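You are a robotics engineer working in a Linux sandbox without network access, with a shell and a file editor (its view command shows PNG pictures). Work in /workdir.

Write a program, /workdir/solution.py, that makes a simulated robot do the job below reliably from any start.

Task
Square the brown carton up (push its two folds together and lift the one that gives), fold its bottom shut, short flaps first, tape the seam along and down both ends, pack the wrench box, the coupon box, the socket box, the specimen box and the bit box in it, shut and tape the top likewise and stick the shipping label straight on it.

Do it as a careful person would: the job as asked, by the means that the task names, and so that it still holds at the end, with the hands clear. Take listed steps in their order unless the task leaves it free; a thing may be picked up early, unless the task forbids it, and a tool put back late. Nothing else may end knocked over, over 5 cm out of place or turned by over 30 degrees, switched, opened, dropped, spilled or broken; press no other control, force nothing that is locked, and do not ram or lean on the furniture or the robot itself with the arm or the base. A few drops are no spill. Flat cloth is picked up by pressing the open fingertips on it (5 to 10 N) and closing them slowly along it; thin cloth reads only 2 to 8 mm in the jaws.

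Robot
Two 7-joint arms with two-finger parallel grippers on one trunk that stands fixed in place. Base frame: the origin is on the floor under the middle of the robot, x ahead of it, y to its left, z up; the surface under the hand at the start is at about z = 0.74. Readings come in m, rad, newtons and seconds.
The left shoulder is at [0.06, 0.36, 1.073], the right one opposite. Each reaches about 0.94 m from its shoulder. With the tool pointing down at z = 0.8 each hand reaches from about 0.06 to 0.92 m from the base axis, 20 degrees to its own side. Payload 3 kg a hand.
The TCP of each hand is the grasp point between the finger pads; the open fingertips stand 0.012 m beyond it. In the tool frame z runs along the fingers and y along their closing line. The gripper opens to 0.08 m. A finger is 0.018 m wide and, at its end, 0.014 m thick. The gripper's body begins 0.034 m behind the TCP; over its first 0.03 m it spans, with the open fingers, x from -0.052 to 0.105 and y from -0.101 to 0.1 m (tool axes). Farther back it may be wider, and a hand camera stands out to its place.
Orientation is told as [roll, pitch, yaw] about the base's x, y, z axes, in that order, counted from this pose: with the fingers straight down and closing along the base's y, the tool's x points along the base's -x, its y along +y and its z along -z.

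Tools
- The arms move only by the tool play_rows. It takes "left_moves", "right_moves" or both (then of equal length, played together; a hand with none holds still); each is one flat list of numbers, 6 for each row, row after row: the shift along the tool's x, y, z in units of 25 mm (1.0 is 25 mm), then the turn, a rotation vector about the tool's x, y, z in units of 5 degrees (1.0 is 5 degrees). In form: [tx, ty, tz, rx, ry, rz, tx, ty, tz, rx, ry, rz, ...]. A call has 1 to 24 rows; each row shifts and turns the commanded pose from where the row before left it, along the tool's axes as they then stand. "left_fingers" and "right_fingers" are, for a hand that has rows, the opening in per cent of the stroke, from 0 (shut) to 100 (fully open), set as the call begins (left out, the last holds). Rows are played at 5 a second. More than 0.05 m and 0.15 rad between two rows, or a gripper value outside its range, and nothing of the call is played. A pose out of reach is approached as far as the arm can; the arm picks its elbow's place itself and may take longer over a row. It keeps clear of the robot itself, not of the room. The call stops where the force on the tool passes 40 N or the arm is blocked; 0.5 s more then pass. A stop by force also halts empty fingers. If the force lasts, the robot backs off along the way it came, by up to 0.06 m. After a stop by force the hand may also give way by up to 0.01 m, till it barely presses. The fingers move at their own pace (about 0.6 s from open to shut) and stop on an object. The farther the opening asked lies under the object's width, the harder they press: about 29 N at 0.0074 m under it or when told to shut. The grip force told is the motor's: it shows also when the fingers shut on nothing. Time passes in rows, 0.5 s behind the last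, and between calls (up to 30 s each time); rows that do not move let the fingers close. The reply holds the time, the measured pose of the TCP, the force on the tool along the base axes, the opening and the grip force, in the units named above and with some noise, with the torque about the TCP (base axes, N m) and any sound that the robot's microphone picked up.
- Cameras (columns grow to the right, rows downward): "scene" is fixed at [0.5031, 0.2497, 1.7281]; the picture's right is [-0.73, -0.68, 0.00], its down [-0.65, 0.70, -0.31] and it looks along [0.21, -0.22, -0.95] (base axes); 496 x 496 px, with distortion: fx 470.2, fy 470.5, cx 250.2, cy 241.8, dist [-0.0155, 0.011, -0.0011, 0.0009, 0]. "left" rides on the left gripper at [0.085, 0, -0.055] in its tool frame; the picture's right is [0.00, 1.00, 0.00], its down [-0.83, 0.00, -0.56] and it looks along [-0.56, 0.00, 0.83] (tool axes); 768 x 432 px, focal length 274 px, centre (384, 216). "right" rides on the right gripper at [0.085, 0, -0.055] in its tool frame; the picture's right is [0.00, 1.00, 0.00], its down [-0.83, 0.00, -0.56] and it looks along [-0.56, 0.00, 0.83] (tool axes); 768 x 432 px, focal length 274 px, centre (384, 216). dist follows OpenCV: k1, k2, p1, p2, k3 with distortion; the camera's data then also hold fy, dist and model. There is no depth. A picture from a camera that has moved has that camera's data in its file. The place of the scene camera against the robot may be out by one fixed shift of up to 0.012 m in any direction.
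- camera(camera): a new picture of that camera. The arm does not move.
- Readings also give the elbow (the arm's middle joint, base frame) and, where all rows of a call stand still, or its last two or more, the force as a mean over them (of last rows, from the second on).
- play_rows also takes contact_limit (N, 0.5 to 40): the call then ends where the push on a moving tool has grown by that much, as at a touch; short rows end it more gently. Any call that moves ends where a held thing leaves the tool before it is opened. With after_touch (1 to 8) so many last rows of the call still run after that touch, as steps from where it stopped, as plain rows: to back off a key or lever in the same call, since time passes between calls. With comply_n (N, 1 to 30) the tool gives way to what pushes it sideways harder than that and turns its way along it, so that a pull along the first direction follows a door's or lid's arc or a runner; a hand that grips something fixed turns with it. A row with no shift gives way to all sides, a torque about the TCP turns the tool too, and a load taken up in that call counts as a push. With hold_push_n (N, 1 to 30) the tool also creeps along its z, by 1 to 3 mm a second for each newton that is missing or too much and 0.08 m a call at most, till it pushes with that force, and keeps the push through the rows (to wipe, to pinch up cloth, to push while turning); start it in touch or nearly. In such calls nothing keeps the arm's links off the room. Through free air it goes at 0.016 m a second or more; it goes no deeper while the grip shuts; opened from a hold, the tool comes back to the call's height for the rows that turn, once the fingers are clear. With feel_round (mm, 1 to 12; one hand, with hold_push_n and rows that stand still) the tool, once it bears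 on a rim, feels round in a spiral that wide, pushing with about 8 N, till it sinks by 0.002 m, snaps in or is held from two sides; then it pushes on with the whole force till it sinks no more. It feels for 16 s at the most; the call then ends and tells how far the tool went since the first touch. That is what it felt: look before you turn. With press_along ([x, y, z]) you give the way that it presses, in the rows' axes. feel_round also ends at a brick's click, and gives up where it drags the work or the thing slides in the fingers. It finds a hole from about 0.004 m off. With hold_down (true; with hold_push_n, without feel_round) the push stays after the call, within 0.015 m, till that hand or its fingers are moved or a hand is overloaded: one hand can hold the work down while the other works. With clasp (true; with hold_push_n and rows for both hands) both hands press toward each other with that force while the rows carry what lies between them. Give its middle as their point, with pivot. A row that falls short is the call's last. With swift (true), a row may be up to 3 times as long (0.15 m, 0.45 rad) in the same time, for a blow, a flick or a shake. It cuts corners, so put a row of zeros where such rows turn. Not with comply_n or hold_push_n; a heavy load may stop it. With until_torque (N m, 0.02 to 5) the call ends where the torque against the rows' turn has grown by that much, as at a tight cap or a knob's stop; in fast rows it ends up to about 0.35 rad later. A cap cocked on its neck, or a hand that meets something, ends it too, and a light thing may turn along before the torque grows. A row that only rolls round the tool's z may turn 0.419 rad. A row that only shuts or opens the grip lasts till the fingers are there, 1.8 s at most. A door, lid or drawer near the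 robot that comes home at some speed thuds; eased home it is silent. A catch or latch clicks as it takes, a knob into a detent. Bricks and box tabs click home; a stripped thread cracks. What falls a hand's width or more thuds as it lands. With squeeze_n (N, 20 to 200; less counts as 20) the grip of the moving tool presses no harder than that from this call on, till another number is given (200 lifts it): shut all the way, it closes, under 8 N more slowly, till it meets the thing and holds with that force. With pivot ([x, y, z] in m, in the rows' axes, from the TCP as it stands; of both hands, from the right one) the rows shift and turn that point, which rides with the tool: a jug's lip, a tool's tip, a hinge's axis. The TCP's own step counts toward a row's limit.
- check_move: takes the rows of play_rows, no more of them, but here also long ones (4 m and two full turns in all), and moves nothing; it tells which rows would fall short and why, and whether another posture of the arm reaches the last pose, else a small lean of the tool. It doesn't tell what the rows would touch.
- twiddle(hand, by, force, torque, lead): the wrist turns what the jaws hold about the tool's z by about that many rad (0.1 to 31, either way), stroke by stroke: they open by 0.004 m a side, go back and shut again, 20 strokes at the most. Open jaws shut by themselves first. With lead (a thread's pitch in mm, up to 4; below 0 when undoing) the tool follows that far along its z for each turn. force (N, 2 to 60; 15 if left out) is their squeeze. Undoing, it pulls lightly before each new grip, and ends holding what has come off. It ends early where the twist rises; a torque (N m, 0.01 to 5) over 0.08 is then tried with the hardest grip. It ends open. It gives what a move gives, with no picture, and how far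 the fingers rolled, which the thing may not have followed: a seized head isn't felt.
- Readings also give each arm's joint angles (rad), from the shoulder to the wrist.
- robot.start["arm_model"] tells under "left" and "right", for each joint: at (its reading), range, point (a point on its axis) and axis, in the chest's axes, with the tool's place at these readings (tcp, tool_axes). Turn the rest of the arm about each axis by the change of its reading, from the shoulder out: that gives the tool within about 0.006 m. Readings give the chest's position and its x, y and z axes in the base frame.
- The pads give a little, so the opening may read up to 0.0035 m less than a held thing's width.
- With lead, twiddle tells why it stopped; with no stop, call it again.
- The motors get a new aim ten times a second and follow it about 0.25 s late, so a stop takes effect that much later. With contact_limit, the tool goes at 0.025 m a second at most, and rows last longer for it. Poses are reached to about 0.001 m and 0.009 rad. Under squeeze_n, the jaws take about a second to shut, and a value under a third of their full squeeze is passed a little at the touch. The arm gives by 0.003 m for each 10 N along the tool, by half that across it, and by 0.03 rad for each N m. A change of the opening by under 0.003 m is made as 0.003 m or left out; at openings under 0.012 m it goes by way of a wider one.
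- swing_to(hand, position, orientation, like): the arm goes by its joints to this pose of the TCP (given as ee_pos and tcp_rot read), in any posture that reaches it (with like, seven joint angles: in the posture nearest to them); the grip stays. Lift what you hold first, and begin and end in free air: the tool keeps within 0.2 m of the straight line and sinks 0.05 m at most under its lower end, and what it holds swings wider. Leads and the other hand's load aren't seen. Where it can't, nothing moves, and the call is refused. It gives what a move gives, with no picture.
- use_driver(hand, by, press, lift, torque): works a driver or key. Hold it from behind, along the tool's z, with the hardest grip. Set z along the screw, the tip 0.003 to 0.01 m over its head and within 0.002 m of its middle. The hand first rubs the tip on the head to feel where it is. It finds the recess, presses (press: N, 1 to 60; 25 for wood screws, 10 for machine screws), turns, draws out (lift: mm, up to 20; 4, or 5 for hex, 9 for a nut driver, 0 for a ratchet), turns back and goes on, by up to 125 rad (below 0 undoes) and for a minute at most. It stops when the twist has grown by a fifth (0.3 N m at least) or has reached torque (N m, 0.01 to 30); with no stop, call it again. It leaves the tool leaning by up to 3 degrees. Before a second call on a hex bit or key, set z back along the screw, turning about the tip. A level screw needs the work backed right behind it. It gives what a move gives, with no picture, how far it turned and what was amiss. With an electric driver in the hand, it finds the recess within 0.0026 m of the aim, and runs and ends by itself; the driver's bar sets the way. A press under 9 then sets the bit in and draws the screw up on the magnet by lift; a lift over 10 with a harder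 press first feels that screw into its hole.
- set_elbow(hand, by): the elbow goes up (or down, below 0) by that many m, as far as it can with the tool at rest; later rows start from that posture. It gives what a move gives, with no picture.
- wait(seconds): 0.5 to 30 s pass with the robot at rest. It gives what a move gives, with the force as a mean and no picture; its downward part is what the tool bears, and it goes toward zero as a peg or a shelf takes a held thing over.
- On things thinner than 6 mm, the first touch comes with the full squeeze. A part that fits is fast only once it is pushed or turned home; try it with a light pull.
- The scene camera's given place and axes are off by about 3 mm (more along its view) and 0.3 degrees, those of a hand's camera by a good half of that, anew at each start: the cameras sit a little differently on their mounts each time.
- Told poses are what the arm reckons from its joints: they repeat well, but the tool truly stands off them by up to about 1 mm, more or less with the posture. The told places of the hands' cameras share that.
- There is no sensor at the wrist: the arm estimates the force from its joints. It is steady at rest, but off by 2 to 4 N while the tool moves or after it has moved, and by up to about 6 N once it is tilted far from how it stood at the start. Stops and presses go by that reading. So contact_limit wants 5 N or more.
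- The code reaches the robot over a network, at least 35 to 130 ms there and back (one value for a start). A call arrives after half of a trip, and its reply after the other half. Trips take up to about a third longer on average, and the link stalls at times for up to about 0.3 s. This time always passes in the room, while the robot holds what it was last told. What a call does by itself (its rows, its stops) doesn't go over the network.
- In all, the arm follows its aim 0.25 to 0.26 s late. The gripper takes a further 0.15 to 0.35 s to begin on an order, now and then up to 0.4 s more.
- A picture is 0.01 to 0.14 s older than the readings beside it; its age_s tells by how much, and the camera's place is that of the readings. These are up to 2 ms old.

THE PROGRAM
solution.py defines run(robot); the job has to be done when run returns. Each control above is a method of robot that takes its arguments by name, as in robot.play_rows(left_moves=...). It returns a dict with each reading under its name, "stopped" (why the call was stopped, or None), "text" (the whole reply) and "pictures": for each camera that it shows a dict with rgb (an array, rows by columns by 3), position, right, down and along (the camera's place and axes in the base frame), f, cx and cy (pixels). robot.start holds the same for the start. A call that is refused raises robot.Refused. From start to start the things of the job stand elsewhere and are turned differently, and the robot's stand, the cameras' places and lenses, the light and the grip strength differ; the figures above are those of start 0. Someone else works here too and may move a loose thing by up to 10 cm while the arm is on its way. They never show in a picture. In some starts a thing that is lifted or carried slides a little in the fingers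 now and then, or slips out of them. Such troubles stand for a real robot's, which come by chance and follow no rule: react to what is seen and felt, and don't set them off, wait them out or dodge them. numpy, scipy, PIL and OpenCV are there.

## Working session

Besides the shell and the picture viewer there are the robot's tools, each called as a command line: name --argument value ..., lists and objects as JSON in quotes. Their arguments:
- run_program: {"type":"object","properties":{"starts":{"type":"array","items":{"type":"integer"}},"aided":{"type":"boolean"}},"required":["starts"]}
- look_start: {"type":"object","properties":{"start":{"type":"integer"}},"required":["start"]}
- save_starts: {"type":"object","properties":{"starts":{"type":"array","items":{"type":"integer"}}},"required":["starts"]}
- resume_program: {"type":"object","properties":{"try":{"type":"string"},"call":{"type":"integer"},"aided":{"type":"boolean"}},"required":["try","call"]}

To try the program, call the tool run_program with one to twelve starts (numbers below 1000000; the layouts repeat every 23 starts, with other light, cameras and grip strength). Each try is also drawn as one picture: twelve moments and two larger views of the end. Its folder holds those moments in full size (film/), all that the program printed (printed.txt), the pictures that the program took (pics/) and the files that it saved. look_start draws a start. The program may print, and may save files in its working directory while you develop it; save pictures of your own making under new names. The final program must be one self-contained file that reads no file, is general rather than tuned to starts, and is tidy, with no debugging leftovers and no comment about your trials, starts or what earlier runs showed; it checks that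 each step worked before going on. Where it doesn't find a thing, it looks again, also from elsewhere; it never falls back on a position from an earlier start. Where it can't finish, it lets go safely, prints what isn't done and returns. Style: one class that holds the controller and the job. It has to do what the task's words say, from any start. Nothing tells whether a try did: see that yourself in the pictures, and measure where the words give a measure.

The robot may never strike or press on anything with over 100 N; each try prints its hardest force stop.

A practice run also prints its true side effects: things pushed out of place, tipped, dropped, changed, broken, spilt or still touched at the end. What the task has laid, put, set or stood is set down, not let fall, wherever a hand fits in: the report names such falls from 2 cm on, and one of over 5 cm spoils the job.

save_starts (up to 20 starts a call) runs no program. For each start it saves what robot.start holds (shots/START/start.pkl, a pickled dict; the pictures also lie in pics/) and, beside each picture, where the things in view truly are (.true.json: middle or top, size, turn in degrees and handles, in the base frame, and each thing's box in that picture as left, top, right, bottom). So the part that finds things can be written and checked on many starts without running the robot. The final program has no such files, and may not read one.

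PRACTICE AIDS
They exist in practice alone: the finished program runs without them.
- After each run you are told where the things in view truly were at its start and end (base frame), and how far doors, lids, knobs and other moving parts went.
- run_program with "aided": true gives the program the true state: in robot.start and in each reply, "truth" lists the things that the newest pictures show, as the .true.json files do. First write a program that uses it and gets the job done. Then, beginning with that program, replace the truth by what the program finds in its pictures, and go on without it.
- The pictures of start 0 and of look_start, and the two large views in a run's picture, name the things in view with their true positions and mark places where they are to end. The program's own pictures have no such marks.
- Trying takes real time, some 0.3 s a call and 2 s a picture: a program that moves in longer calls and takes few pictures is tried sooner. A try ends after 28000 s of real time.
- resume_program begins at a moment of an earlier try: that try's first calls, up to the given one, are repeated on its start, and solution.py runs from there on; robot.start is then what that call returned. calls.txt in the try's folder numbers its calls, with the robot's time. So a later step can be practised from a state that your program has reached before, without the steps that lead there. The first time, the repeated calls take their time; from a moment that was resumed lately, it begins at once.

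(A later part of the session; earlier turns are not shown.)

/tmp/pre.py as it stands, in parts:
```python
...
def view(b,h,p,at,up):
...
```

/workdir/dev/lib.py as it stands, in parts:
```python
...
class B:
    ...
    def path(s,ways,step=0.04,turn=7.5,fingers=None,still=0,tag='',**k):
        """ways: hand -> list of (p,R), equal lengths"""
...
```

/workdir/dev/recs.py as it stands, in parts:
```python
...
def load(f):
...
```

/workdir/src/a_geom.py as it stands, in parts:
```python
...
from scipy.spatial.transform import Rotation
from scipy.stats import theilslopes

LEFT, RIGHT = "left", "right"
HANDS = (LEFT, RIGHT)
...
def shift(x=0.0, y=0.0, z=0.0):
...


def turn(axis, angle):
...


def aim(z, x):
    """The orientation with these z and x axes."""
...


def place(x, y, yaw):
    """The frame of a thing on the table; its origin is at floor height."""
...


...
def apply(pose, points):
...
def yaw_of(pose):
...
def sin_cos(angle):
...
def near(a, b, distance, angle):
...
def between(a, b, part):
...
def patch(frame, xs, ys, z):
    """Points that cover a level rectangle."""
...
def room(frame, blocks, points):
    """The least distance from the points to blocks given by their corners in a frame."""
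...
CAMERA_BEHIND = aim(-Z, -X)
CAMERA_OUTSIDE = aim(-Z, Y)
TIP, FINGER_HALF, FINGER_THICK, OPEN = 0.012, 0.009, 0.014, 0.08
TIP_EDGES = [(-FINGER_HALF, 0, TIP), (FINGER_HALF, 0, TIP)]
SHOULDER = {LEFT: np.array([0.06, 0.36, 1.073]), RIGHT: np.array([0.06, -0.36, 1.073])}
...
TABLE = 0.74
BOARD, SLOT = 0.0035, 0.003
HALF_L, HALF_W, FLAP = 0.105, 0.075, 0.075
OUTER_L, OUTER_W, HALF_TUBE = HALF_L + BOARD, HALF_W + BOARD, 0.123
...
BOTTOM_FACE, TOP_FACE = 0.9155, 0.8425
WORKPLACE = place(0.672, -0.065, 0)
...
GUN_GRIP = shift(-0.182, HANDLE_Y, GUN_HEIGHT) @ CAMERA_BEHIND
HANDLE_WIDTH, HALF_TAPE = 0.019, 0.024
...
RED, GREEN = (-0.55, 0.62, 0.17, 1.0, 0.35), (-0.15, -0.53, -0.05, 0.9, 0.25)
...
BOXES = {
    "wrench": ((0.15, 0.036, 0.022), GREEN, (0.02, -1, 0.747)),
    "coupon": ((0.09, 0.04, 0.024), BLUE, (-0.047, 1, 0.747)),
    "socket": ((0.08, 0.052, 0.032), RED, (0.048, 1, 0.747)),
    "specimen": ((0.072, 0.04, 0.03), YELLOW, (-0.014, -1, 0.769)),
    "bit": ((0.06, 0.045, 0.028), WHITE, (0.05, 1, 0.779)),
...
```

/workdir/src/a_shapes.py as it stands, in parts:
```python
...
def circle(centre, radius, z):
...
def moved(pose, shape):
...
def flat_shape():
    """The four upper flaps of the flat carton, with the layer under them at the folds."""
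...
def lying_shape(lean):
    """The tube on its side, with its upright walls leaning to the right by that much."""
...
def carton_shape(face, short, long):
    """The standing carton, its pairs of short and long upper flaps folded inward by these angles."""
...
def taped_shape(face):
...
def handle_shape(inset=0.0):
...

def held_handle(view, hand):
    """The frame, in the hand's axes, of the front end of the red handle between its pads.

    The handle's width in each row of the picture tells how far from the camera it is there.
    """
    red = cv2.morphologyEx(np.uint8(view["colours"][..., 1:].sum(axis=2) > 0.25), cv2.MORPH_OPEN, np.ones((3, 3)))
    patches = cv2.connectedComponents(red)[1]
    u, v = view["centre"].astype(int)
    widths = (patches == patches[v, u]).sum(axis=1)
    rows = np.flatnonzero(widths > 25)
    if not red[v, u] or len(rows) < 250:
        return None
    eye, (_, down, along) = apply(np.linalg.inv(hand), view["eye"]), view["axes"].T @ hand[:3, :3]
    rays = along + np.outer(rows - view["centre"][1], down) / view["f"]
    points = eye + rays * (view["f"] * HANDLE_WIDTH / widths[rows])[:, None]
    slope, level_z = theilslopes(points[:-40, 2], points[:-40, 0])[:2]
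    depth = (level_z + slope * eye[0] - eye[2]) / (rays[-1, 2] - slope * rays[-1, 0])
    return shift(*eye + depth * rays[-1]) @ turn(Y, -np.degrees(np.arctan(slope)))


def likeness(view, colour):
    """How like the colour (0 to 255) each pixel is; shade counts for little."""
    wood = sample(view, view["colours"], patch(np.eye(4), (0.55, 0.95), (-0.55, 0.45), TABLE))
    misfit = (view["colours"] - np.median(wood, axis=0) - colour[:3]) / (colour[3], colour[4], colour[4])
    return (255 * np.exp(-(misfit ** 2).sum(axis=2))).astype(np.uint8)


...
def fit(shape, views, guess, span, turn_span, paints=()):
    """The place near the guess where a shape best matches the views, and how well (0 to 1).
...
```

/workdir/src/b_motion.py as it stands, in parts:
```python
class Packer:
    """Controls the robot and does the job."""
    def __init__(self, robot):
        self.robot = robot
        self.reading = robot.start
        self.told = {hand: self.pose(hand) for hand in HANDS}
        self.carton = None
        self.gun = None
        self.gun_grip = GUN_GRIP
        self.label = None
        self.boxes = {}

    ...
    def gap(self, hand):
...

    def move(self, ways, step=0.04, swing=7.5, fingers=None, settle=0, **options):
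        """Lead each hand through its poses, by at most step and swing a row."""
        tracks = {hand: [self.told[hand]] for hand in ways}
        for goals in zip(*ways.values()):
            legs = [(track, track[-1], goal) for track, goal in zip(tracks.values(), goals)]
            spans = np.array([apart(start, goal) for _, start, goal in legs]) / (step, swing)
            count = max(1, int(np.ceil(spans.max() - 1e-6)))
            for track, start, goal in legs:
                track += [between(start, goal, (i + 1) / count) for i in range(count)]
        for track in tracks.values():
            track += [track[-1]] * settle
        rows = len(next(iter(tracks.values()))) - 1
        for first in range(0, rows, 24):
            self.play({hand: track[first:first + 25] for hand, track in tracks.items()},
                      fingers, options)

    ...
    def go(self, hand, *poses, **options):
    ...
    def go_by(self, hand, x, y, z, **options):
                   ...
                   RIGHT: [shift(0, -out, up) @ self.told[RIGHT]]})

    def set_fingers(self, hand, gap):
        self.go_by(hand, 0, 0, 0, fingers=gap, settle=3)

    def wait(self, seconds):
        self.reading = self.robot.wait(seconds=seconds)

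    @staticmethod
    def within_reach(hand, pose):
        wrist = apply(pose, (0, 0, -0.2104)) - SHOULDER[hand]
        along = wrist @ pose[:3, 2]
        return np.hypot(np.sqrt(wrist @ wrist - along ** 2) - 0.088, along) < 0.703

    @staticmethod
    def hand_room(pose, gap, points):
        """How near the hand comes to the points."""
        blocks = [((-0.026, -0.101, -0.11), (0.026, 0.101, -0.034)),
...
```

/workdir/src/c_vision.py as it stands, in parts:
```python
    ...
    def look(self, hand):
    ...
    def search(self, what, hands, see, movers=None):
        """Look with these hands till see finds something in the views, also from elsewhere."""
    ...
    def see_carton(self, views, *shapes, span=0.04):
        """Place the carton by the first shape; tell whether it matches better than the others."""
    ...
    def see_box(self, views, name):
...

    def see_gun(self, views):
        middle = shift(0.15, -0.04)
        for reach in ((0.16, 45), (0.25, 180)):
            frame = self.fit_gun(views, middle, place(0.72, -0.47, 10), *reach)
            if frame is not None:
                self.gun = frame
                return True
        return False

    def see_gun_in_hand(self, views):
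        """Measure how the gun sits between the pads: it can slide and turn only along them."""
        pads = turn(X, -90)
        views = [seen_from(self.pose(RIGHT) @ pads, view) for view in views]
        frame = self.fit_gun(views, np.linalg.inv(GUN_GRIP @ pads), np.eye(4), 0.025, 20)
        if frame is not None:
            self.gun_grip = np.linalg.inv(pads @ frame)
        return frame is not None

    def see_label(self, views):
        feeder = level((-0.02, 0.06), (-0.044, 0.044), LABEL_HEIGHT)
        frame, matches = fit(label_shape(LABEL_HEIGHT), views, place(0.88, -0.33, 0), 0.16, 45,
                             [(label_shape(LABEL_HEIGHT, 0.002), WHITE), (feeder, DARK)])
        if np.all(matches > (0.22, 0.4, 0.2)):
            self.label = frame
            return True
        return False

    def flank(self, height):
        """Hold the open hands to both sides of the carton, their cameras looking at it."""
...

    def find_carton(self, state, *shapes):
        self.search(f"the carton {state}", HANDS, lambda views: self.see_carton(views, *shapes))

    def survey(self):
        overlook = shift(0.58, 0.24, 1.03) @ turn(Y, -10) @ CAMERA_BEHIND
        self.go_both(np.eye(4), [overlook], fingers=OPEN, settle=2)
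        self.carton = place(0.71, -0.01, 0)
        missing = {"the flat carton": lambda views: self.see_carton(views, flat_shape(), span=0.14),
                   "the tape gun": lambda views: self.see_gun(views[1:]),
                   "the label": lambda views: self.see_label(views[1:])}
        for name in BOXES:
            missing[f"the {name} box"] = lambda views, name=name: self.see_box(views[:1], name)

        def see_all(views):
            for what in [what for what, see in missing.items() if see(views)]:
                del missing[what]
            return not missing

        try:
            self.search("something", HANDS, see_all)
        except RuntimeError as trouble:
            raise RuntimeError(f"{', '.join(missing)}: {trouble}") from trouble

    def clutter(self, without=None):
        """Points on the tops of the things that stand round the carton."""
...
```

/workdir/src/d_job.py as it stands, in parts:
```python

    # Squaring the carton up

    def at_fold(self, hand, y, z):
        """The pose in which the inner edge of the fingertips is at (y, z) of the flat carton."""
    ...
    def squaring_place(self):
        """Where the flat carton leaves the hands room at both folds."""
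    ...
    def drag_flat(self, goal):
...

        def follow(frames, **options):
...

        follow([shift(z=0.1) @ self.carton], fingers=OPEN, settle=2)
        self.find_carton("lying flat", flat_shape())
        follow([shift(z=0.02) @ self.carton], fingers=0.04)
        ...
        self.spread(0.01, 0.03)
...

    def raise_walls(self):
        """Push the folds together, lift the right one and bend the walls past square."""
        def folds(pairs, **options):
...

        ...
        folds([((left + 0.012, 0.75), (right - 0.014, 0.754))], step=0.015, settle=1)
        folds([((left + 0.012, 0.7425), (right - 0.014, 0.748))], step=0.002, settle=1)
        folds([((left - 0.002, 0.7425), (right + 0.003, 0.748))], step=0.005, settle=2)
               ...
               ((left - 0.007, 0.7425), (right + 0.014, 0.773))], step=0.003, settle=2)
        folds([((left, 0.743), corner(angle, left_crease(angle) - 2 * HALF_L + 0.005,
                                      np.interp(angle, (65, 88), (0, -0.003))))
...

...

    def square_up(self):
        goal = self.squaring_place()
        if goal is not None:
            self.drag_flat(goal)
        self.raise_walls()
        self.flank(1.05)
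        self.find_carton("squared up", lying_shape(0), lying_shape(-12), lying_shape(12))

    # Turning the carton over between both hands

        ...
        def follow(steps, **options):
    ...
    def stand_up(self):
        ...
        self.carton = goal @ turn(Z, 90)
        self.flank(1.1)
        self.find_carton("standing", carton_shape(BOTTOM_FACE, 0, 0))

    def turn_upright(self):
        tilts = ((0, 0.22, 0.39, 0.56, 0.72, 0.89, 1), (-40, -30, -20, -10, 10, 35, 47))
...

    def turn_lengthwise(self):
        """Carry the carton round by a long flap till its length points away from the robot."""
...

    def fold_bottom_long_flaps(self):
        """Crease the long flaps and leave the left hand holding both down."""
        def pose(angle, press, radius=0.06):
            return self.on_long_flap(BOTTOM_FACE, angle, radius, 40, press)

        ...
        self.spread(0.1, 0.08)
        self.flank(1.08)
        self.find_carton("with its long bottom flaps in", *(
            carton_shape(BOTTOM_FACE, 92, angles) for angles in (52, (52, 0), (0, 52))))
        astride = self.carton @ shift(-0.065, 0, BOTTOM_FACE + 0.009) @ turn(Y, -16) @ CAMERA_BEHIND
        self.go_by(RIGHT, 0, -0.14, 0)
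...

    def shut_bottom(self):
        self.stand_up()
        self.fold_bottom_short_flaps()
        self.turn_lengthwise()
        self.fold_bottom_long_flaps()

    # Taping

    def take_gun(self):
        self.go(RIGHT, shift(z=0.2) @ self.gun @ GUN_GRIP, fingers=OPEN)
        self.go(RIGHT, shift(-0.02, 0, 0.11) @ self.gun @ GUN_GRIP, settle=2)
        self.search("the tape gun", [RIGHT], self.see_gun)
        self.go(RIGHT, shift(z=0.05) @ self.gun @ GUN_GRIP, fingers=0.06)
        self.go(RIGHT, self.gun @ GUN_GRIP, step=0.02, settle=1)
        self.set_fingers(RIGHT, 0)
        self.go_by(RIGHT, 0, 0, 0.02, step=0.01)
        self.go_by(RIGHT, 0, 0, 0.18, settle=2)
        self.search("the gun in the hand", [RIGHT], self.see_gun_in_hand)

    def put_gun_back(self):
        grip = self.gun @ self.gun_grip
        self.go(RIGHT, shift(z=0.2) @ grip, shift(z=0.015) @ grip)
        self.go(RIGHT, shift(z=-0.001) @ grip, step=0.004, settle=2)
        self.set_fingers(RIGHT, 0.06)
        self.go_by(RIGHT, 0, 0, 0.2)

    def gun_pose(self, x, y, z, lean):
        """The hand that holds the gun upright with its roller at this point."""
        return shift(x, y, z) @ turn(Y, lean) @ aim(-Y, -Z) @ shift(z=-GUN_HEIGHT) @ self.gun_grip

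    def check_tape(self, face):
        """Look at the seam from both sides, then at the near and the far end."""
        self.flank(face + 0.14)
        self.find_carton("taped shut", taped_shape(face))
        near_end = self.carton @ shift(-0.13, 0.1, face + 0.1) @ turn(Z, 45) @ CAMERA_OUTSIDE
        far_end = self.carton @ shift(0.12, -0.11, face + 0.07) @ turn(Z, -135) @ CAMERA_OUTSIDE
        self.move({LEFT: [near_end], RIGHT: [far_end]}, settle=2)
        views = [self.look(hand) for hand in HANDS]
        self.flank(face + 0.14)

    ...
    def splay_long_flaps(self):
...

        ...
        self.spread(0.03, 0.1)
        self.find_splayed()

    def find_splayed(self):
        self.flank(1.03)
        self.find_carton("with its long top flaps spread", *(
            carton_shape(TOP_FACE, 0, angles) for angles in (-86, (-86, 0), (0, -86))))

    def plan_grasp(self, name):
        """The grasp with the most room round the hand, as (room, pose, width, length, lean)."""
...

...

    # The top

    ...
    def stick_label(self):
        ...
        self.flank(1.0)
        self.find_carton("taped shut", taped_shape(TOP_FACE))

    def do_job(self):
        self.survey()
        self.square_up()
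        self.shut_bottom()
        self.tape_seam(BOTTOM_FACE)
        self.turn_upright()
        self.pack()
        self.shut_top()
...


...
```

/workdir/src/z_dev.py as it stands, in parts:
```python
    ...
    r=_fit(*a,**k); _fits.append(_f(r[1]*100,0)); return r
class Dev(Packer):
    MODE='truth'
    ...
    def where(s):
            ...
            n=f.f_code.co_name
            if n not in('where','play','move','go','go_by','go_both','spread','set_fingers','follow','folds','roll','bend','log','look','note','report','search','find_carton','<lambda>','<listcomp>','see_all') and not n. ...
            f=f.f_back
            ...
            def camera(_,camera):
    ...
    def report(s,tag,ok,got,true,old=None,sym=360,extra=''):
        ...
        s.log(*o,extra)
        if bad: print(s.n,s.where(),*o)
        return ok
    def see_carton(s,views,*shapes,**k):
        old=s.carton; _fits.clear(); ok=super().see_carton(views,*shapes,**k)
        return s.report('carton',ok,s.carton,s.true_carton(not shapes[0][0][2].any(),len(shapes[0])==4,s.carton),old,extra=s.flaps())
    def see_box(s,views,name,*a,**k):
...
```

View /workdir/tmp/m.png

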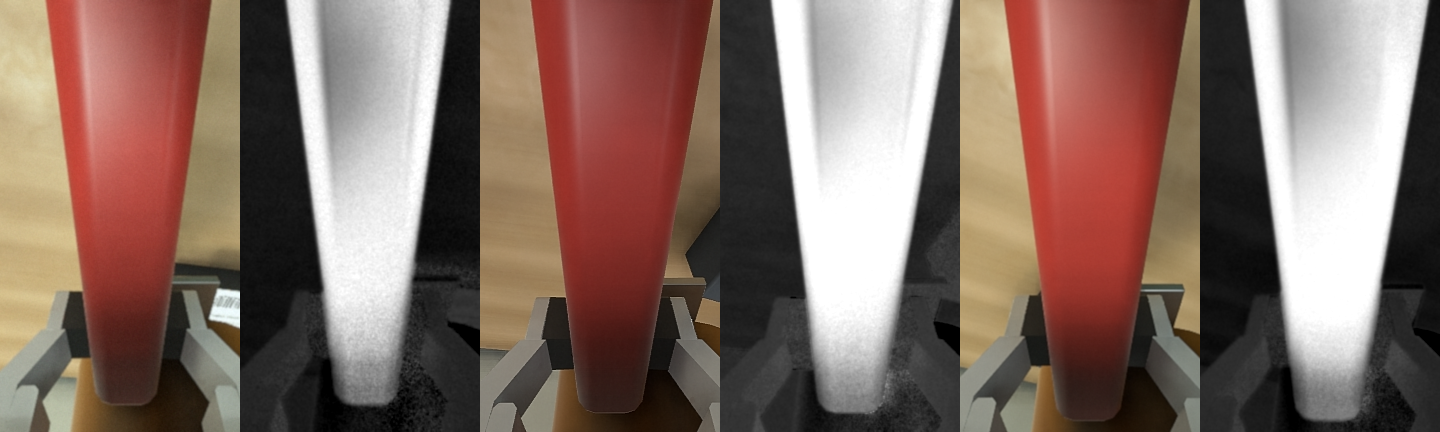

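```bash
cd /workdir; python3 - <<'E'
def rep(a,b,n=1):
    global s
    assert s.count(a)>=1,a
    s=s.replace(a,b) if n==0 else s.replace(a,b,n)
def cut(a,b,new):
    global s
    i=s.index(a); j=s.index(b,i) if b else len(s); s=s[:i]+new+s[j:]
s=open('src/a_shapes.py').read()
cut('def held_handle','def likeness','''def handle_marks(view):
    """Where the red handle in the hand ends in the picture, and how wide it is near the camera."""
    red = np.uint8(view["colours"][..., 1:].sum(axis=2) > 0.25)
    patches = cv2.connectedComponents(cv2.morphologyEx(red, cv2.MORPH_OPEN, np.ones((3, 3))))[1]
    u, v = view["centre"].astype(int)
    widths = (red[v, u] * (patches == patches[v, u])).sum(axis=1)
    return np.array([np.count_nonzero(widths > 25), np.median(widths[:60])])


''')
open('src/a_shapes.py','w').write(s)
s=open('src/a_geom.py').read()
rep('from scipy.stats import theilslopes\n','')
open('src/a_geom.py','w').write(s)

s=open('src/b_motion.py').read()
rep('''        self.gun_grip = GUN_GRIP
''','''        self.gun_marks = None
''')
rep('''    @staticmethod
    def within_reach''','''    def withdraw(self, hand):
        """Open the fingers a little, draw the hand back along them and raise it."""
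        if self.told[hand][2, 3] < 0.98:
            self.set_fingers(hand, self.gap(hand) + 0.015)
            self.go(hand, self.told[hand] @ shift(z=-0.05), step=0.015)
            self.go_by(hand, 0, 0, max(1.0 - self.told[hand][2, 3], 0))

    def attempt(self, action, *arguments):
        """Tell whether the action went through without trouble."""
        try:
            action(*arguments)
        except (RuntimeError, self.robot.Refused) as trouble:
            print(f"Trouble in {action.__name__}: {trouble}")
            return False
        return True

    @staticmethod
    def within_reach''')
open('src/b_motion.py','w').write(s)

s=open('src/c_vision.py').read()
cut('    @staticmethod\n    def fit_gun','    def see_label','''    def see_gun(self, views):
        middle = shift(0.15, -0.04)
        edges = handle_shape() + circle(ROLL_AT, HUB, ROLL_TOP) + circle(ROLL_AT, ROLL, ROLL_TOP)
        red = handle_shape(0.004) + circle(ROLL_AT, HUB - 0.008, ROLL_TOP)
        for reach in ((0.16, 45), (0.25, 180)):
            frame, matches = fit(moved(middle, edges), views, place(0.74, -0.47, 10), *reach,
                                 [(moved(middle, red), RED)])
            if np.all(matches > (0.2, 0.55)):
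                self.gun = frame @ middle
                return True
        return False

''')
cut('    def find_carton','    def survey','''    def find_carton(self, *shapes):
        self.search("the carton", HANDS, lambda views: self.see_carton(views, *shapes))

''')
open('src/c_vision.py','w').write(s)

s=open('src/d_job.py').read()
rep('self.find_carton("lying flat", flat_shape())','self.find_carton(flat_shape())',0)
rep('follow([shift(z=0.1) @ self.carton]','follow([shift(-0.03, 0, 0.16) @ self.carton]')
rep('0.7425), (right','0.7437), (right',0)
rep('folds([((left, 0.743),','folds([((left, 0.7437),')
s=s.replace('''
    # Squaring the carton up
''','''
    def work_carton(self, what, action, height, before, *after):
        """Act till the carton, seen from this height, has the first of the shapes after."""
        def see(views):
            self.carton = goal
            if self.see_carton(views, *after):
                return "done"
            self.carton = start
            return self.see_carton(views, before) and "not done"

        for _ in range(3):
            start = self.carton
            if not self.attempt(action):
                for hand in HANDS:
                    self.withdraw(hand)
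            goal = self.carton
            self.flank(height)
            if self.search("the carton", HANDS, see) == "done":
                return
        raise RuntimeError(f"could not {what}")

    # Squaring the carton up
''')
cut('    def square_up','    # Turning the carton over','''    def square_up(self):
        goal = self.squaring_place()
        if goal is not None:
            self.drag_flat(goal)
        self.raise_walls()

''')
rep('''        self.flank(1.1)
        self.find_carton("standing", carton_shape(BOTTOM_FACE, 0, 0))
''','')
rep('''        self.flank(1.05)
        self.find_carton("upright", carton_shape(TOP_FACE, 0, 0))
''','')
rep('''        self.flank(1.1)
        self.find_carton("with its short bottom flaps in", *(
            carton_shape(BOTTOM_FACE, angles, 0) for angles in (92, (92, 0), (0, 92))))
''','')
cut('    def turn_lengthwise','    def fold_bottom_long_flaps','''    def carry_round(self):
        """Carry the carton round by a long flap till its length points away from the robot."""
        pinch = shift(0, -HALF_W - BOARD / 2, 0.97) @ CAMERA_BEHIND
        start = self.carton
        self.move({LEFT: [shift(0.65, 0.27, 1.08) @ CAMERA_OUTSIDE],
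                   RIGHT: [shift(z=0.08) @ start @ pinch]}, fingers=0.04)
        self.go(RIGHT, start @ pinch)
        self.set_fingers(RIGHT, 0)
        self.go_by(RIGHT, 0, 0, 0.02, step=0.01)
        self.go(RIGHT, *(shift(z=0.02) @ between(start, WORKPLACE, part) @ pinch
                         for part in np.linspace(0, 1, 14)))
        self.go(RIGHT, WORKPLACE @ pinch, step=0.007, settle=2)

    def turn_lengthwise(self):
        for _ in range(4):
            self.attempt(self.carry_round)
            self.carton = place(*self.told[RIGHT][:2, 3], yaw_of(self.told[RIGHT]) % 360 - 180)
            self.carton = self.carton @ shift(0, HALF_W + BOARD / 2)
            self.set_fingers(RIGHT, 0.04)
            self.go_by(RIGHT, 0, 0, 0.08)
            self.go_by(RIGHT, 0, -0.08, 0.04)
            self.flank(1.1)
            self.find_carton(carton_shape(BOTTOM_FACE, 92, 0))
            if near(self.carton, WORKPLACE, 0.02, 7):
                return
        raise RuntimeError("could not turn the carton lengthwise")

''')
rep('''        """Crease the long flaps and leave the left hand holding both down."""
''','')
cut('''        self.flank(1.08)
        self.find_carton("with its long bottom''','        astride =','''
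    def hold_bottom(self):
''')
cut('    def shut_bottom','    # Taping','''    def shut_bottom(self):
        """Fold the bottom flaps and leave the left hand holding the long ones down."""
        def shapes(shorts, longs):
            return [carton_shape(BOTTOM_FACE, *angles) for angles in itertools.product(shorts, longs)]

        standing, short_in = shapes((0, 92), [0])
        self.work_carton("stand the carton up", self.stand_up, 1.1, lying_shape(0), standing)
        self.work_carton("fold the short flaps", self.fold_bottom_short_flaps, 1.1, standing,
                         *shapes((92, (92, 0), (0, 92)), [0]))
        self.turn_lengthwise()
        self.work_carton("fold the long flaps", self.fold_bottom_long_flaps, 1.08, short_in,
                         *shapes([92], (52, (52, 0), (0, 52))))
        self.hold_bottom()

''')
cut('    def take_gun','    def check_tape','''    def take_gun(self):
        self.go(RIGHT, shift(z=0.2) @ self.gun @ GUN_GRIP, fingers=OPEN)
        self.go(RIGHT, shift(-0.02, 0, 0.11) @ self.gun @ GUN_GRIP, settle=2)
        self.search("the tape gun", [RIGHT], self.see_gun)
        self.go(RIGHT, shift(z=0.05) @ self.gun @ GUN_GRIP, fingers=0.06)
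        self.go(RIGHT, self.gun @ GUN_GRIP, step=0.02, settle=1)
        self.set_fingers(RIGHT, 0)
        if not self.holds(RIGHT, HANDLE_WIDTH):
            raise RuntimeError("the fingers missed the gun's handle")
        self.gun_marks = handle_marks(self.look(RIGHT))
        self.go_by(RIGHT, 0, 0, 0.02, step=0.01)
        self.go_by(RIGHT, 0, 0, 0.18)

    def check_gun(self):
        if np.abs(handle_marks(self.look(RIGHT)) - self.gun_marks).max() > 12:
            raise RuntimeError("the gun has slid in the fingers")

    def put_gun_back(self):
        grip = self.gun @ GUN_GRIP
        self.go(RIGHT, shift(z=0.2) @ grip, shift(z=0.02) @ grip)
        self.go(RIGHT, shift(z=-0.001) @ grip, step=0.004, settle=2)
        self.set_fingers(RIGHT, 0.06)
        self.go_by(RIGHT, 0, 0, 0.2)

    @staticmethod
    def gun_pose(x, y, z, lean):
        """The hand that holds the gun upright with its roller at this point."""
        return shift(x, y, z) @ turn(Y, lean) @ aim(-Y, -Z) @ shift(z=-GUN_HEIGHT) @ GUN_GRIP

''')
rep('self.find_carton("taped shut", taped_shape(face))','self.find_carton(taped_shape(face))')
rep('self.find_carton("taped shut", taped_shape(TOP_FACE))','self.find_carton(taped_shape(TOP_FACE))')
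rep('''self.search("the gun in the hand", [RIGHT], self.see_gun_in_hand)''','self.check_gun()')
rep('''        self.find_splayed()

    def find_splayed(self):
        self.flank(1.03)
        self.find_carton("with its long top flaps spread", *(
            carton_shape(TOP_FACE, 0, angles) for angles in (-86, (-86, 0), (0, -86))))
''','')
rep('''        self.find_splayed()
''','''        self.flank(1.03)
        self.find_carton(carton_shape(TOP_FACE, 0, -86))
''')
cut('    def plan_grasp','    # The top','''    def obstacles(self, name):
        """Points on what stands round a box."""
        return np.vstack([
            self.clutter(without=name),
            patch(self.carton, (-HALF_L, HALF_L), (HALF_W, HALF_W + FLAP), TOP_FACE),
            *(patch(self.carton, (x, x), (-HALF_W, HALF_W), z)
              for x in (-OUTER_L, OUTER_L) for z in np.arange(0.76, 0.92, 0.01))])

    def plan_grasp(self, name):
        """The grasp of a box that leaves the hand the most room."""
        frame, (length, width, height) = self.boxes[name]
        things = self.obstacles(name)
        things = things[np.hypot(*(things[:, :2] - frame[:2, 3]).T) < 0.2]
        grasps = []
        for quarter, lean, slack, offset in itertools.product(
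                range(4), range(-30, 31, 5), (0.018, 0.01), (0, -0.015, 0.015)):
            across, along = (length, width) if quarter % 2 else (width, length)
            pose = (frame @ turn(Z, 90 * quarter) @ shift(offset, 0, TABLE + height - 0.012)
                    @ turn(Y, lean) @ aim(-Z, X) @ shift(z=-TIP))
            camera_side = (yaw_of(frame) + 90 * quarter + 90) % 360 - 90
            if (across < 0.064 and 0 <= camera_side <= 235
                    and apply(pose, (0.11, 0, -0.046))[2] > TABLE + 0.012
                    and self.within_reach(LEFT, pose) and self.within_reach(LEFT, shift(z=0.05) @ pose)):
                free = self.hand_room(pose, across + slack, things)
                merit = min(free, 0.008) + 0.3 * slack - 0.0001 * abs(lean) - 0.2 * abs(offset)
                grasps.append({"merit": merit, "free": free, "pose": pose, "opening": across + slack,
                               "width": across, "offset": offset,
                               "dip": (along / 2 + abs(offset)) * sin_cos(abs(lean))[0]})
        if not grasps:
            raise RuntimeError(f"the {name} box is out of reach")
        return max(grasps, key=lambda grasp: grasp["merit"])

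    def see_boxes(self, views, name):
        """Place the named box and any other one that shows."""
        return {other: self.see_box(views, other) for other in list(self.boxes)}[name]

    def pick_box(self, name):
        above = self.plan_grasp(name)["pose"]
        self.go(LEFT, self.raised(LEFT, above, 0.13), shift(z=0.1) @ above, fingers=OPEN, settle=2)
        self.search(f"the {name} box", [LEFT], lambda views: self.see_boxes(views, name))
        grasp = self.plan_grasp(name)
        print(name, f"free {grasp['free']*1e3:.0f} w {grasp['width']} dip {grasp['dip']*1e3:.0f} off {grasp['offset']} yaw {yaw_of(grasp['pose']):.0f}", end="; ")
        self.go(LEFT, shift(z=0.07) @ grasp["pose"], shift(z=0.035) @ grasp["pose"],
                fingers=grasp["opening"], settle=2)
        self.go(LEFT, grasp["pose"], step=0.01, settle=1, contact_limit=10)
        self.set_fingers(LEFT, 0)
        if not self.holds(LEFT, grasp["width"]):
            raise RuntimeError(f"the fingers missed the {name} box")
        self.go_by(LEFT, 0, 0, 0.05, step=0.015)
        self.go(LEFT, self.raised(LEFT, self.told[LEFT], 0.08))
        return grasp

    def raised(self, hand, pose, height):
        """The pose raised by the height, and drawn toward the shoulder as far as that needs."""
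        pose = shift(z=height) @ pose
        inward = SHOULDER[hand][:2] - pose[:2, 3]
        while not self.within_reach(hand, pose):
            pose = shift(*0.01 * inward) @ pose
        return pose

    def pack_box(self, name):
        grasp = self.pick_box(name)
        x, side, floor = BOXES[name][2]
        under = self.boxes[name][1][2] + grasp["dip"]
        y = side * (HALF_W - grasp["width"] / 2 - 0.028)
        spot = self.carton @ shift(x, y) @ aim(-Z, -np.sign(x) * X) @ shift(grasp["offset"])
        carry, release = max(0.9, 0.868 + under), max(0.807, floor + under + 0.003)
        self.go(LEFT, shift(0.68, 0.21, carry) @ CAMERA_OUTSIDE, shift(0, 0.21, carry) @ spot,
                shift(z=carry) @ spot, settle=1)
        self.go(LEFT, shift(z=release + 0.02) @ spot)
        self.go(LEFT, shift(z=release) @ spot, step=0.005, settle=1)
        if not self.holds(LEFT, grasp["width"]):
            raise RuntimeError(f"the {name} box is not in the fingers")
        self.set_fingers(LEFT, grasp["width"] + 0.008)
        del self.boxes[name]
        self.go(LEFT, shift(z=0.92) @ spot, settle=2)
        self.look(LEFT)
        self.go(LEFT, shift(0, 0.2, 0.92) @ spot, shift(0.68, 0.21, 0.92) @ CAMERA_OUTSIDE)

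    def pack(self):
        self.work_carton("spread the long flaps", self.splay_long_flaps, 1.03, carton_shape(TOP_FACE, 0, 0),
                         *(carton_shape(TOP_FACE, 0, angles) for angles in (-86, (-86, 0), (0, -86))))
        self.go_by(RIGHT, -0.05, -0.16, 0)
        self.go_by(LEFT, 0, 0.12, -0.04)
        for name in BOXES:
            for _ in range(4):
                if self.attempt(self.pack_box, name) or name not in self.boxes:
                    break
                self.withdraw(LEFT)
                self.go(LEFT, shift(0.68, 0.21, 1.0) @ CAMERA_OUTSIDE, OVERLOOK, fingers=OPEN, settle=2)
                self.search(f"the {name} box", [LEFT], lambda views: self.see_boxes(views, name))
            else:
                raise RuntimeError(f"could not pack the {name} box")
        self.go_by(LEFT, 0, 0, 0.1)

''')
rep('''        self.square_up()
''','''        self.work_carton("square the carton up", self.square_up, 1.05, flat_shape(),
                         lying_shape(0), lying_shape(-12), lying_shape(12))
''')
rep('''        self.turn_upright()
''','''        self.work_carton("turn the carton upright", self.turn_upright, 1.05, taped_shape(BOTTOM_FACE),
                         carton_shape(TOP_FACE, 0, 0), taped_shape(BOTTOM_FACE))
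''')
open('src/d_job.py','w').write(s)
s=open('src/b_motion.py').read()
rep('''    def move(self''','''    def holds(self, hand, width):
        return abs(self.gap(hand) + 0.0015 - width) < 0.005

    def move(self''')
open('src/b_motion.py','w').write(s)
s=open('src/c_vision.py').read()
rep('''        overlook = shift(0.58, 0.24, 1.03) @ turn(Y, -10) @ CAMERA_BEHIND
''',''); rep('[overlook]','[OVERLOOK]')
open('src/c_vision.py','w').write(s)
s=open('src/a_geom.py').read()
rep('TIP, FINGER_HALF','OVERLOOK = shift(0.58, 0.24, 1.03) @ turn(Y, -10) @ CAMERA_BEHIND\nTIP, FINGER_HALF')
open('src/a_geom.py','w').write(s)
s=open('src/z_dev.py').read()
cut('    def see_gun_in_hand','    def see_label','')
rep('class Dev(Packer):','''_hm=handle_marks
def handle_marks(v):
    m=_hm(v); print('marks',m,end=' '); return m
class Dev(Packer):''')
rep("not shapes[0][0][2].any(),len(shapes[0])==4","len(shapes[0])==8 and shapes[0][0][0][2]>0.745,len(shapes[0])==4")
rep("if bad: print","if bad and not (not ok and tag in BOXES and s.where().startswith('pick')): print")
rep("'see_all')","'see_all','see')")
open('src/z_dev.py','w').write(s)
E
./build.sh dev
cat > tmp/g1.py <<'E'
import sys,time; sys.path.insert(0,'/workdir/dev'); sys.path.insert(0,'/workdir/tmp')
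from recs import *
from solution import *
from tab import things
class R: start=pickle.load(open('/workdir/shots/9/start.pkl','rb'))
for i in range(10):
    s=Packer(R); T=things(i); s.carton=WORKPLACE; s.gun=place(.89,-.5,10); s.label=place(.89,-.34,0); o=[]
    s.boxes={n:(place(*T[n+' box']['centre'][:2],T[n+' box']['yaw']),BOXES[n][0]) for n in BOXES}; t0=time.time()
    for n in BOXES:
        g=s.plan_grasp(n); o.append(f"{n[:3]} f{g['free']*1e3:.0f} dip{g['dip']*1e3:.0f} o{g['offset']*1e3:.0f} s{(g['opening']-g['width'])*1e3:.0f} y{yaw_of(g['pose']):.0f}"); del s.boxes[n]
    print(i,*o,f'{time.time()-t0:.1f}s',sep=' | ')
E
python3 tmp/g1.py
```

```text
0 | wre f26 dip0 o0 s18 y174 | cou f6 dip10 o-15 s18 y77 | soc f44 dip0 o0 s18 y99 | spe f41 dip0 o0 s18 y98 | bit f18 dip6 o0 s18 y174 | 0.2s
1 | wre f32 dip0 o0 s18 y174 | cou f9 dip0 o0 s10 y96 | soc f42 dip0 o0 s18 y120 | spe f32 dip0 o0 s18 y87 | bit f7 dip10 o0 s18 y160 | 0.2s
2 | wre f26 dip0 o0 s18 y178 | cou f8 dip0 o15 s10 y95 | soc f25 dip0 o0 s18 y74 | spe f36 dip0 o0 s18 y76 | bit f75 dip10 o0 s18 y12 | 0.2s
3 | wre f9 dip13 o0 s18 y1 | cou f0 dip0 o0 s18 y103 | soc f43 dip0 o0 s18 y93 | spe f20 dip0 o0 s18 y90 | bit f30 dip10 o0 s18 y4 | 0.3s
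4 | wre f34 dip0 o0 s18 y29 | cou f13 dip0 o0 s18 y81 | soc f31 dip0 o0 s18 y88 | spe f8 dip4 o-15 s18 y84 | bit f24 dip10 o0 s18 y126 | 0.3s
5 | wre f23 dip0 o0 s18 y161 | cou f1 dip0 o0 s18 y99 | soc f47 dip0 o0 s18 y95 | spe f14 dip0 o0 s18 y87 | bit f37 dip4 o0 s18 y165 | 0.2s
6 | wre f31 dip0 o0 s18 y28 | cou f2 dip0 o0 s18 y99 | soc f41 dip0 o0 s18 y83 | spe f36 dip0 o0 s18 y108 | bit f-2 dip19 o-15 s18 y18 | 0.3s
7 | wre f28 dip0 o0 s18 y158 | cou f8 dip12 o0 s18 y103 | soc f76 dip0 o0 s18 y72 | spe f30 dip0 o0 s18 y95 | bit f10 dip19 o-15 s18 y6 | 0.2s
8 | wre f19 dip0 o0 s18 y4 | cou f23 dip0 o0 s18 y95 | soc f72 dip0 o0 s18 y101 | spe f52 dip0 o0 s18 y99 | bit f5 dip10 o0 s18 y159 | 0.2s
9 | wre f14 dip0 o0 s18 y1 | cou f9 dip0 o0 s10 y88 | soc f56 dip0 o0 s18 y93 | spe f10 dip0 o0 s18 y94 | bit f38 dip6 o0 s18 y177 | 0.3s
```

```bash
cd /workdir && ls && wc -l src/*.py && cat build.sh && cat src/a_geom.py
```

```text
__pycache__
build.sh
dev
pics
runs
shots
solution.py
src
start0
tmp
  145 src/a_geom.py
  223 src/a_shapes.py
  138 src/b_motion.py
  100 src/c_vision.py
  536 src/d_job.py
   99 src/z_dev.py
 1241 total
#!/bin/bash
# build.sh [truth|assist|free] ; without an argument the clean program
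cd /workdir/src; cat a_geom.py a_shapes.py b_motion.py c_vision.py d_job.py > ../solution.py
if [ -n "$1" ]; then sed "s/MODE='truth'/MODE='$1'/" z_dev.py >> ../solution.py; fi
if [ -n "$2" ]; then cat $2 >> ../solution.py; fi
python3 -m py_compile ../solution.py
"""Squares up a flat carton, packs it, tapes it and labels it with two arms.

Poses are 4 x 4 matrices in the base frame; lengths are in metres, angles in
degrees. Two-handed moves are planned for the left hand in the carton's frame
and mirrored for the right.
"""
import itertools

import cv2
import numpy as np
from scipy.spatial.transform import Rotation

LEFT, RIGHT = "left", "right"
HANDS = (LEFT, RIGHT)
X, Y, Z = np.eye(3)
MIRROR = np.diag([1.0, -1.0, 1.0, 1.0])


def shift(x=0.0, y=0.0, z=0.0):
    pose = np.eye(4)
    pose[:3, 3] = x, y, z
    return pose


def turn(axis, angle):
    pose = np.eye(4)
    pose[:3, :3] = Rotation.from_rotvec(axis * np.radians(angle)).as_matrix()
    return pose


def aim(z, x):
    """The orientation with these z and x axes."""
    pose = np.eye(4)
    pose[:3, :3] = np.column_stack([x, np.cross(z, x), z])
    return pose


def place(x, y, yaw):
    """The frame of a thing on the table; its origin is at floor height."""
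    return shift(x, y) @ turn(Z, yaw)


def mirror(pose):
    return MIRROR @ pose @ MIRROR


def apply(pose, points):
    return np.asarray(points) @ pose[:3, :3].T + pose[:3, 3]


def yaw_of(pose):
    return np.degrees(np.arctan2(pose[1, 0], pose[0, 0]))


def sin_cos(angle):
    return np.sin(np.radians(angle)), np.cos(np.radians(angle))


def difference(a, b):
    """The shift (base axes) and the rotation vector (a's axes) from a to b."""
    return b[:3, 3] - a[:3, 3], Rotation.from_matrix(a[:3, :3].T @ b[:3, :3]).as_rotvec()


def apart(a, b):
    """The distance and the angle between two poses."""
    step, twist = difference(a, b)
    return np.linalg.norm(step), np.degrees(np.linalg.norm(twist))


def near(a, b, distance, angle):
    return bool(np.all(np.less_equal(apart(a, b), (distance, angle))))


def between(a, b, part):
    step, twist = difference(a, b)
    pose = shift(*step * part) @ a
    pose[:3, :3] = a[:3, :3] @ Rotation.from_rotvec(twist * part).as_matrix()
    return pose


def sweep(start, end, step=6.0):
    """Evenly spaced angles after start, up to end."""
    return np.linspace(start, end, int(abs(end - start) / step) + 2)[1:]


def patch(frame, xs, ys, z):
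    """Points that cover a level rectangle."""
    grid = [np.linspace(low, high, int((high - low) / 0.006) + 2) for low, high in (xs, ys)]
    return apply(frame, [(x, y, z) for x, y in itertools.product(*grid)])


def room(frame, blocks, points):
    """The least distance from the points to blocks given by their corners in a frame."""
    local = apply(np.linalg.inv(frame), points)
    least = np.inf
    for low, high in blocks:
        out = np.maximum(np.subtract(low, local), np.subtract(local, high))
        signed = np.linalg.norm(np.maximum(out, 0), axis=1) + np.minimum(out.max(axis=1), 0)
        least = min(least, signed.min(initial=np.inf))
    return least


# The hand, named after the side that its camera is on when it points down.
CAMERA_BEHIND = aim(-Z, -X)
CAMERA_OUTSIDE = aim(-Z, Y)
OVERLOOK = shift(0.58, 0.24, 1.03) @ turn(Y, -10) @ CAMERA_BEHIND
TIP, FINGER_HALF, FINGER_THICK, OPEN = 0.012, 0.009, 0.014, 0.08
TIP_EDGES = [(-FINGER_HALF, 0, TIP), (FINGER_HALF, 0, TIP)]
SHOULDER = {LEFT: np.array([0.06, 0.36, 1.073]), RIGHT: np.array([0.06, -0.36, 1.073])}

# The carton: half sizes between the creases and over the board, and the heights
# of its upper face when it stands on its open top flaps and on its shut bottom.
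TABLE = 0.74
BOARD, SLOT = 0.0035, 0.003
HALF_L, HALF_W, FLAP = 0.105, 0.075, 0.075
OUTER_L, OUTER_W, HALF_TUBE = HALF_L + BOARD, HALF_W + BOARD, 0.123
LEFT_FOLD, RIGHT_FOLD = HALF_L, -HALF_L - 2 * HALF_W
BOTTOM_FACE, TOP_FACE = 0.9155, 0.8425
WORKPLACE = place(0.672, -0.065, 0)

# The tape gun's frame is at its roller, with x pointing away from the handle.
GUN_HEIGHT, ROLLER, ROLL, HUB, ROLL_TOP = 0.769, 0.012, 0.053, 0.036, 0.7935
ROLL_AT, HANDLE_Y, HANDLE_ENDS = (-0.103, 0.059), 0.0316, (-0.293, -0.163)
GUN_GRIP = shift(-0.182, HANDLE_Y, GUN_HEIGHT) @ CAMERA_BEHIND
HANDLE_WIDTH, HALF_TAPE = 0.019, 0.024

# The label's frame is at its middle, with x pointing into the feeder.
LABEL_HEIGHT, LABEL_HALF, LABEL_HINGE = 0.815, (0.05, 0.032), -0.0167

# Colours against the table's wood, as logarithms: brightness, red over green, blue over
# green, then how far the first and the other two may stray.
RED, GREEN = (-0.55, 0.62, 0.17, 1.0, 0.35), (-0.15, -0.53, -0.05, 0.9, 0.25)
BLUE, YELLOW = (-0.35, -0.48, 0.65, 0.9, 0.28), (0.1, -0.02, -0.52, 0.6, 0.25)
TAPE = (-0.1, 0.2, -0.4, 1.0, 0.25)
WHITE, DARK = (0.4, -0.15, 0.25, 0.4, 0.15), (-0.9, -0.2, 0.35, 0.7, 0.25)

# Each box: its size, its colour and where it is let go in the carton (along, to which
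# side, on what height).
BOXES = {
    "wrench": ((0.15, 0.036, 0.022), GREEN, (0.02, -1, 0.747)),
    "coupon": ((0.09, 0.04, 0.024), BLUE, (-0.047, 1, 0.747)),
    "socket": ((0.08, 0.052, 0.032), RED, (0.048, 1, 0.747)),
    "specimen": ((0.072, 0.04, 0.03), YELLOW, (-0.014, -1, 0.769)),
    "bit": ((0.06, 0.045, 0.028), WHITE, (0.05, 1, 0.779)),
}
```

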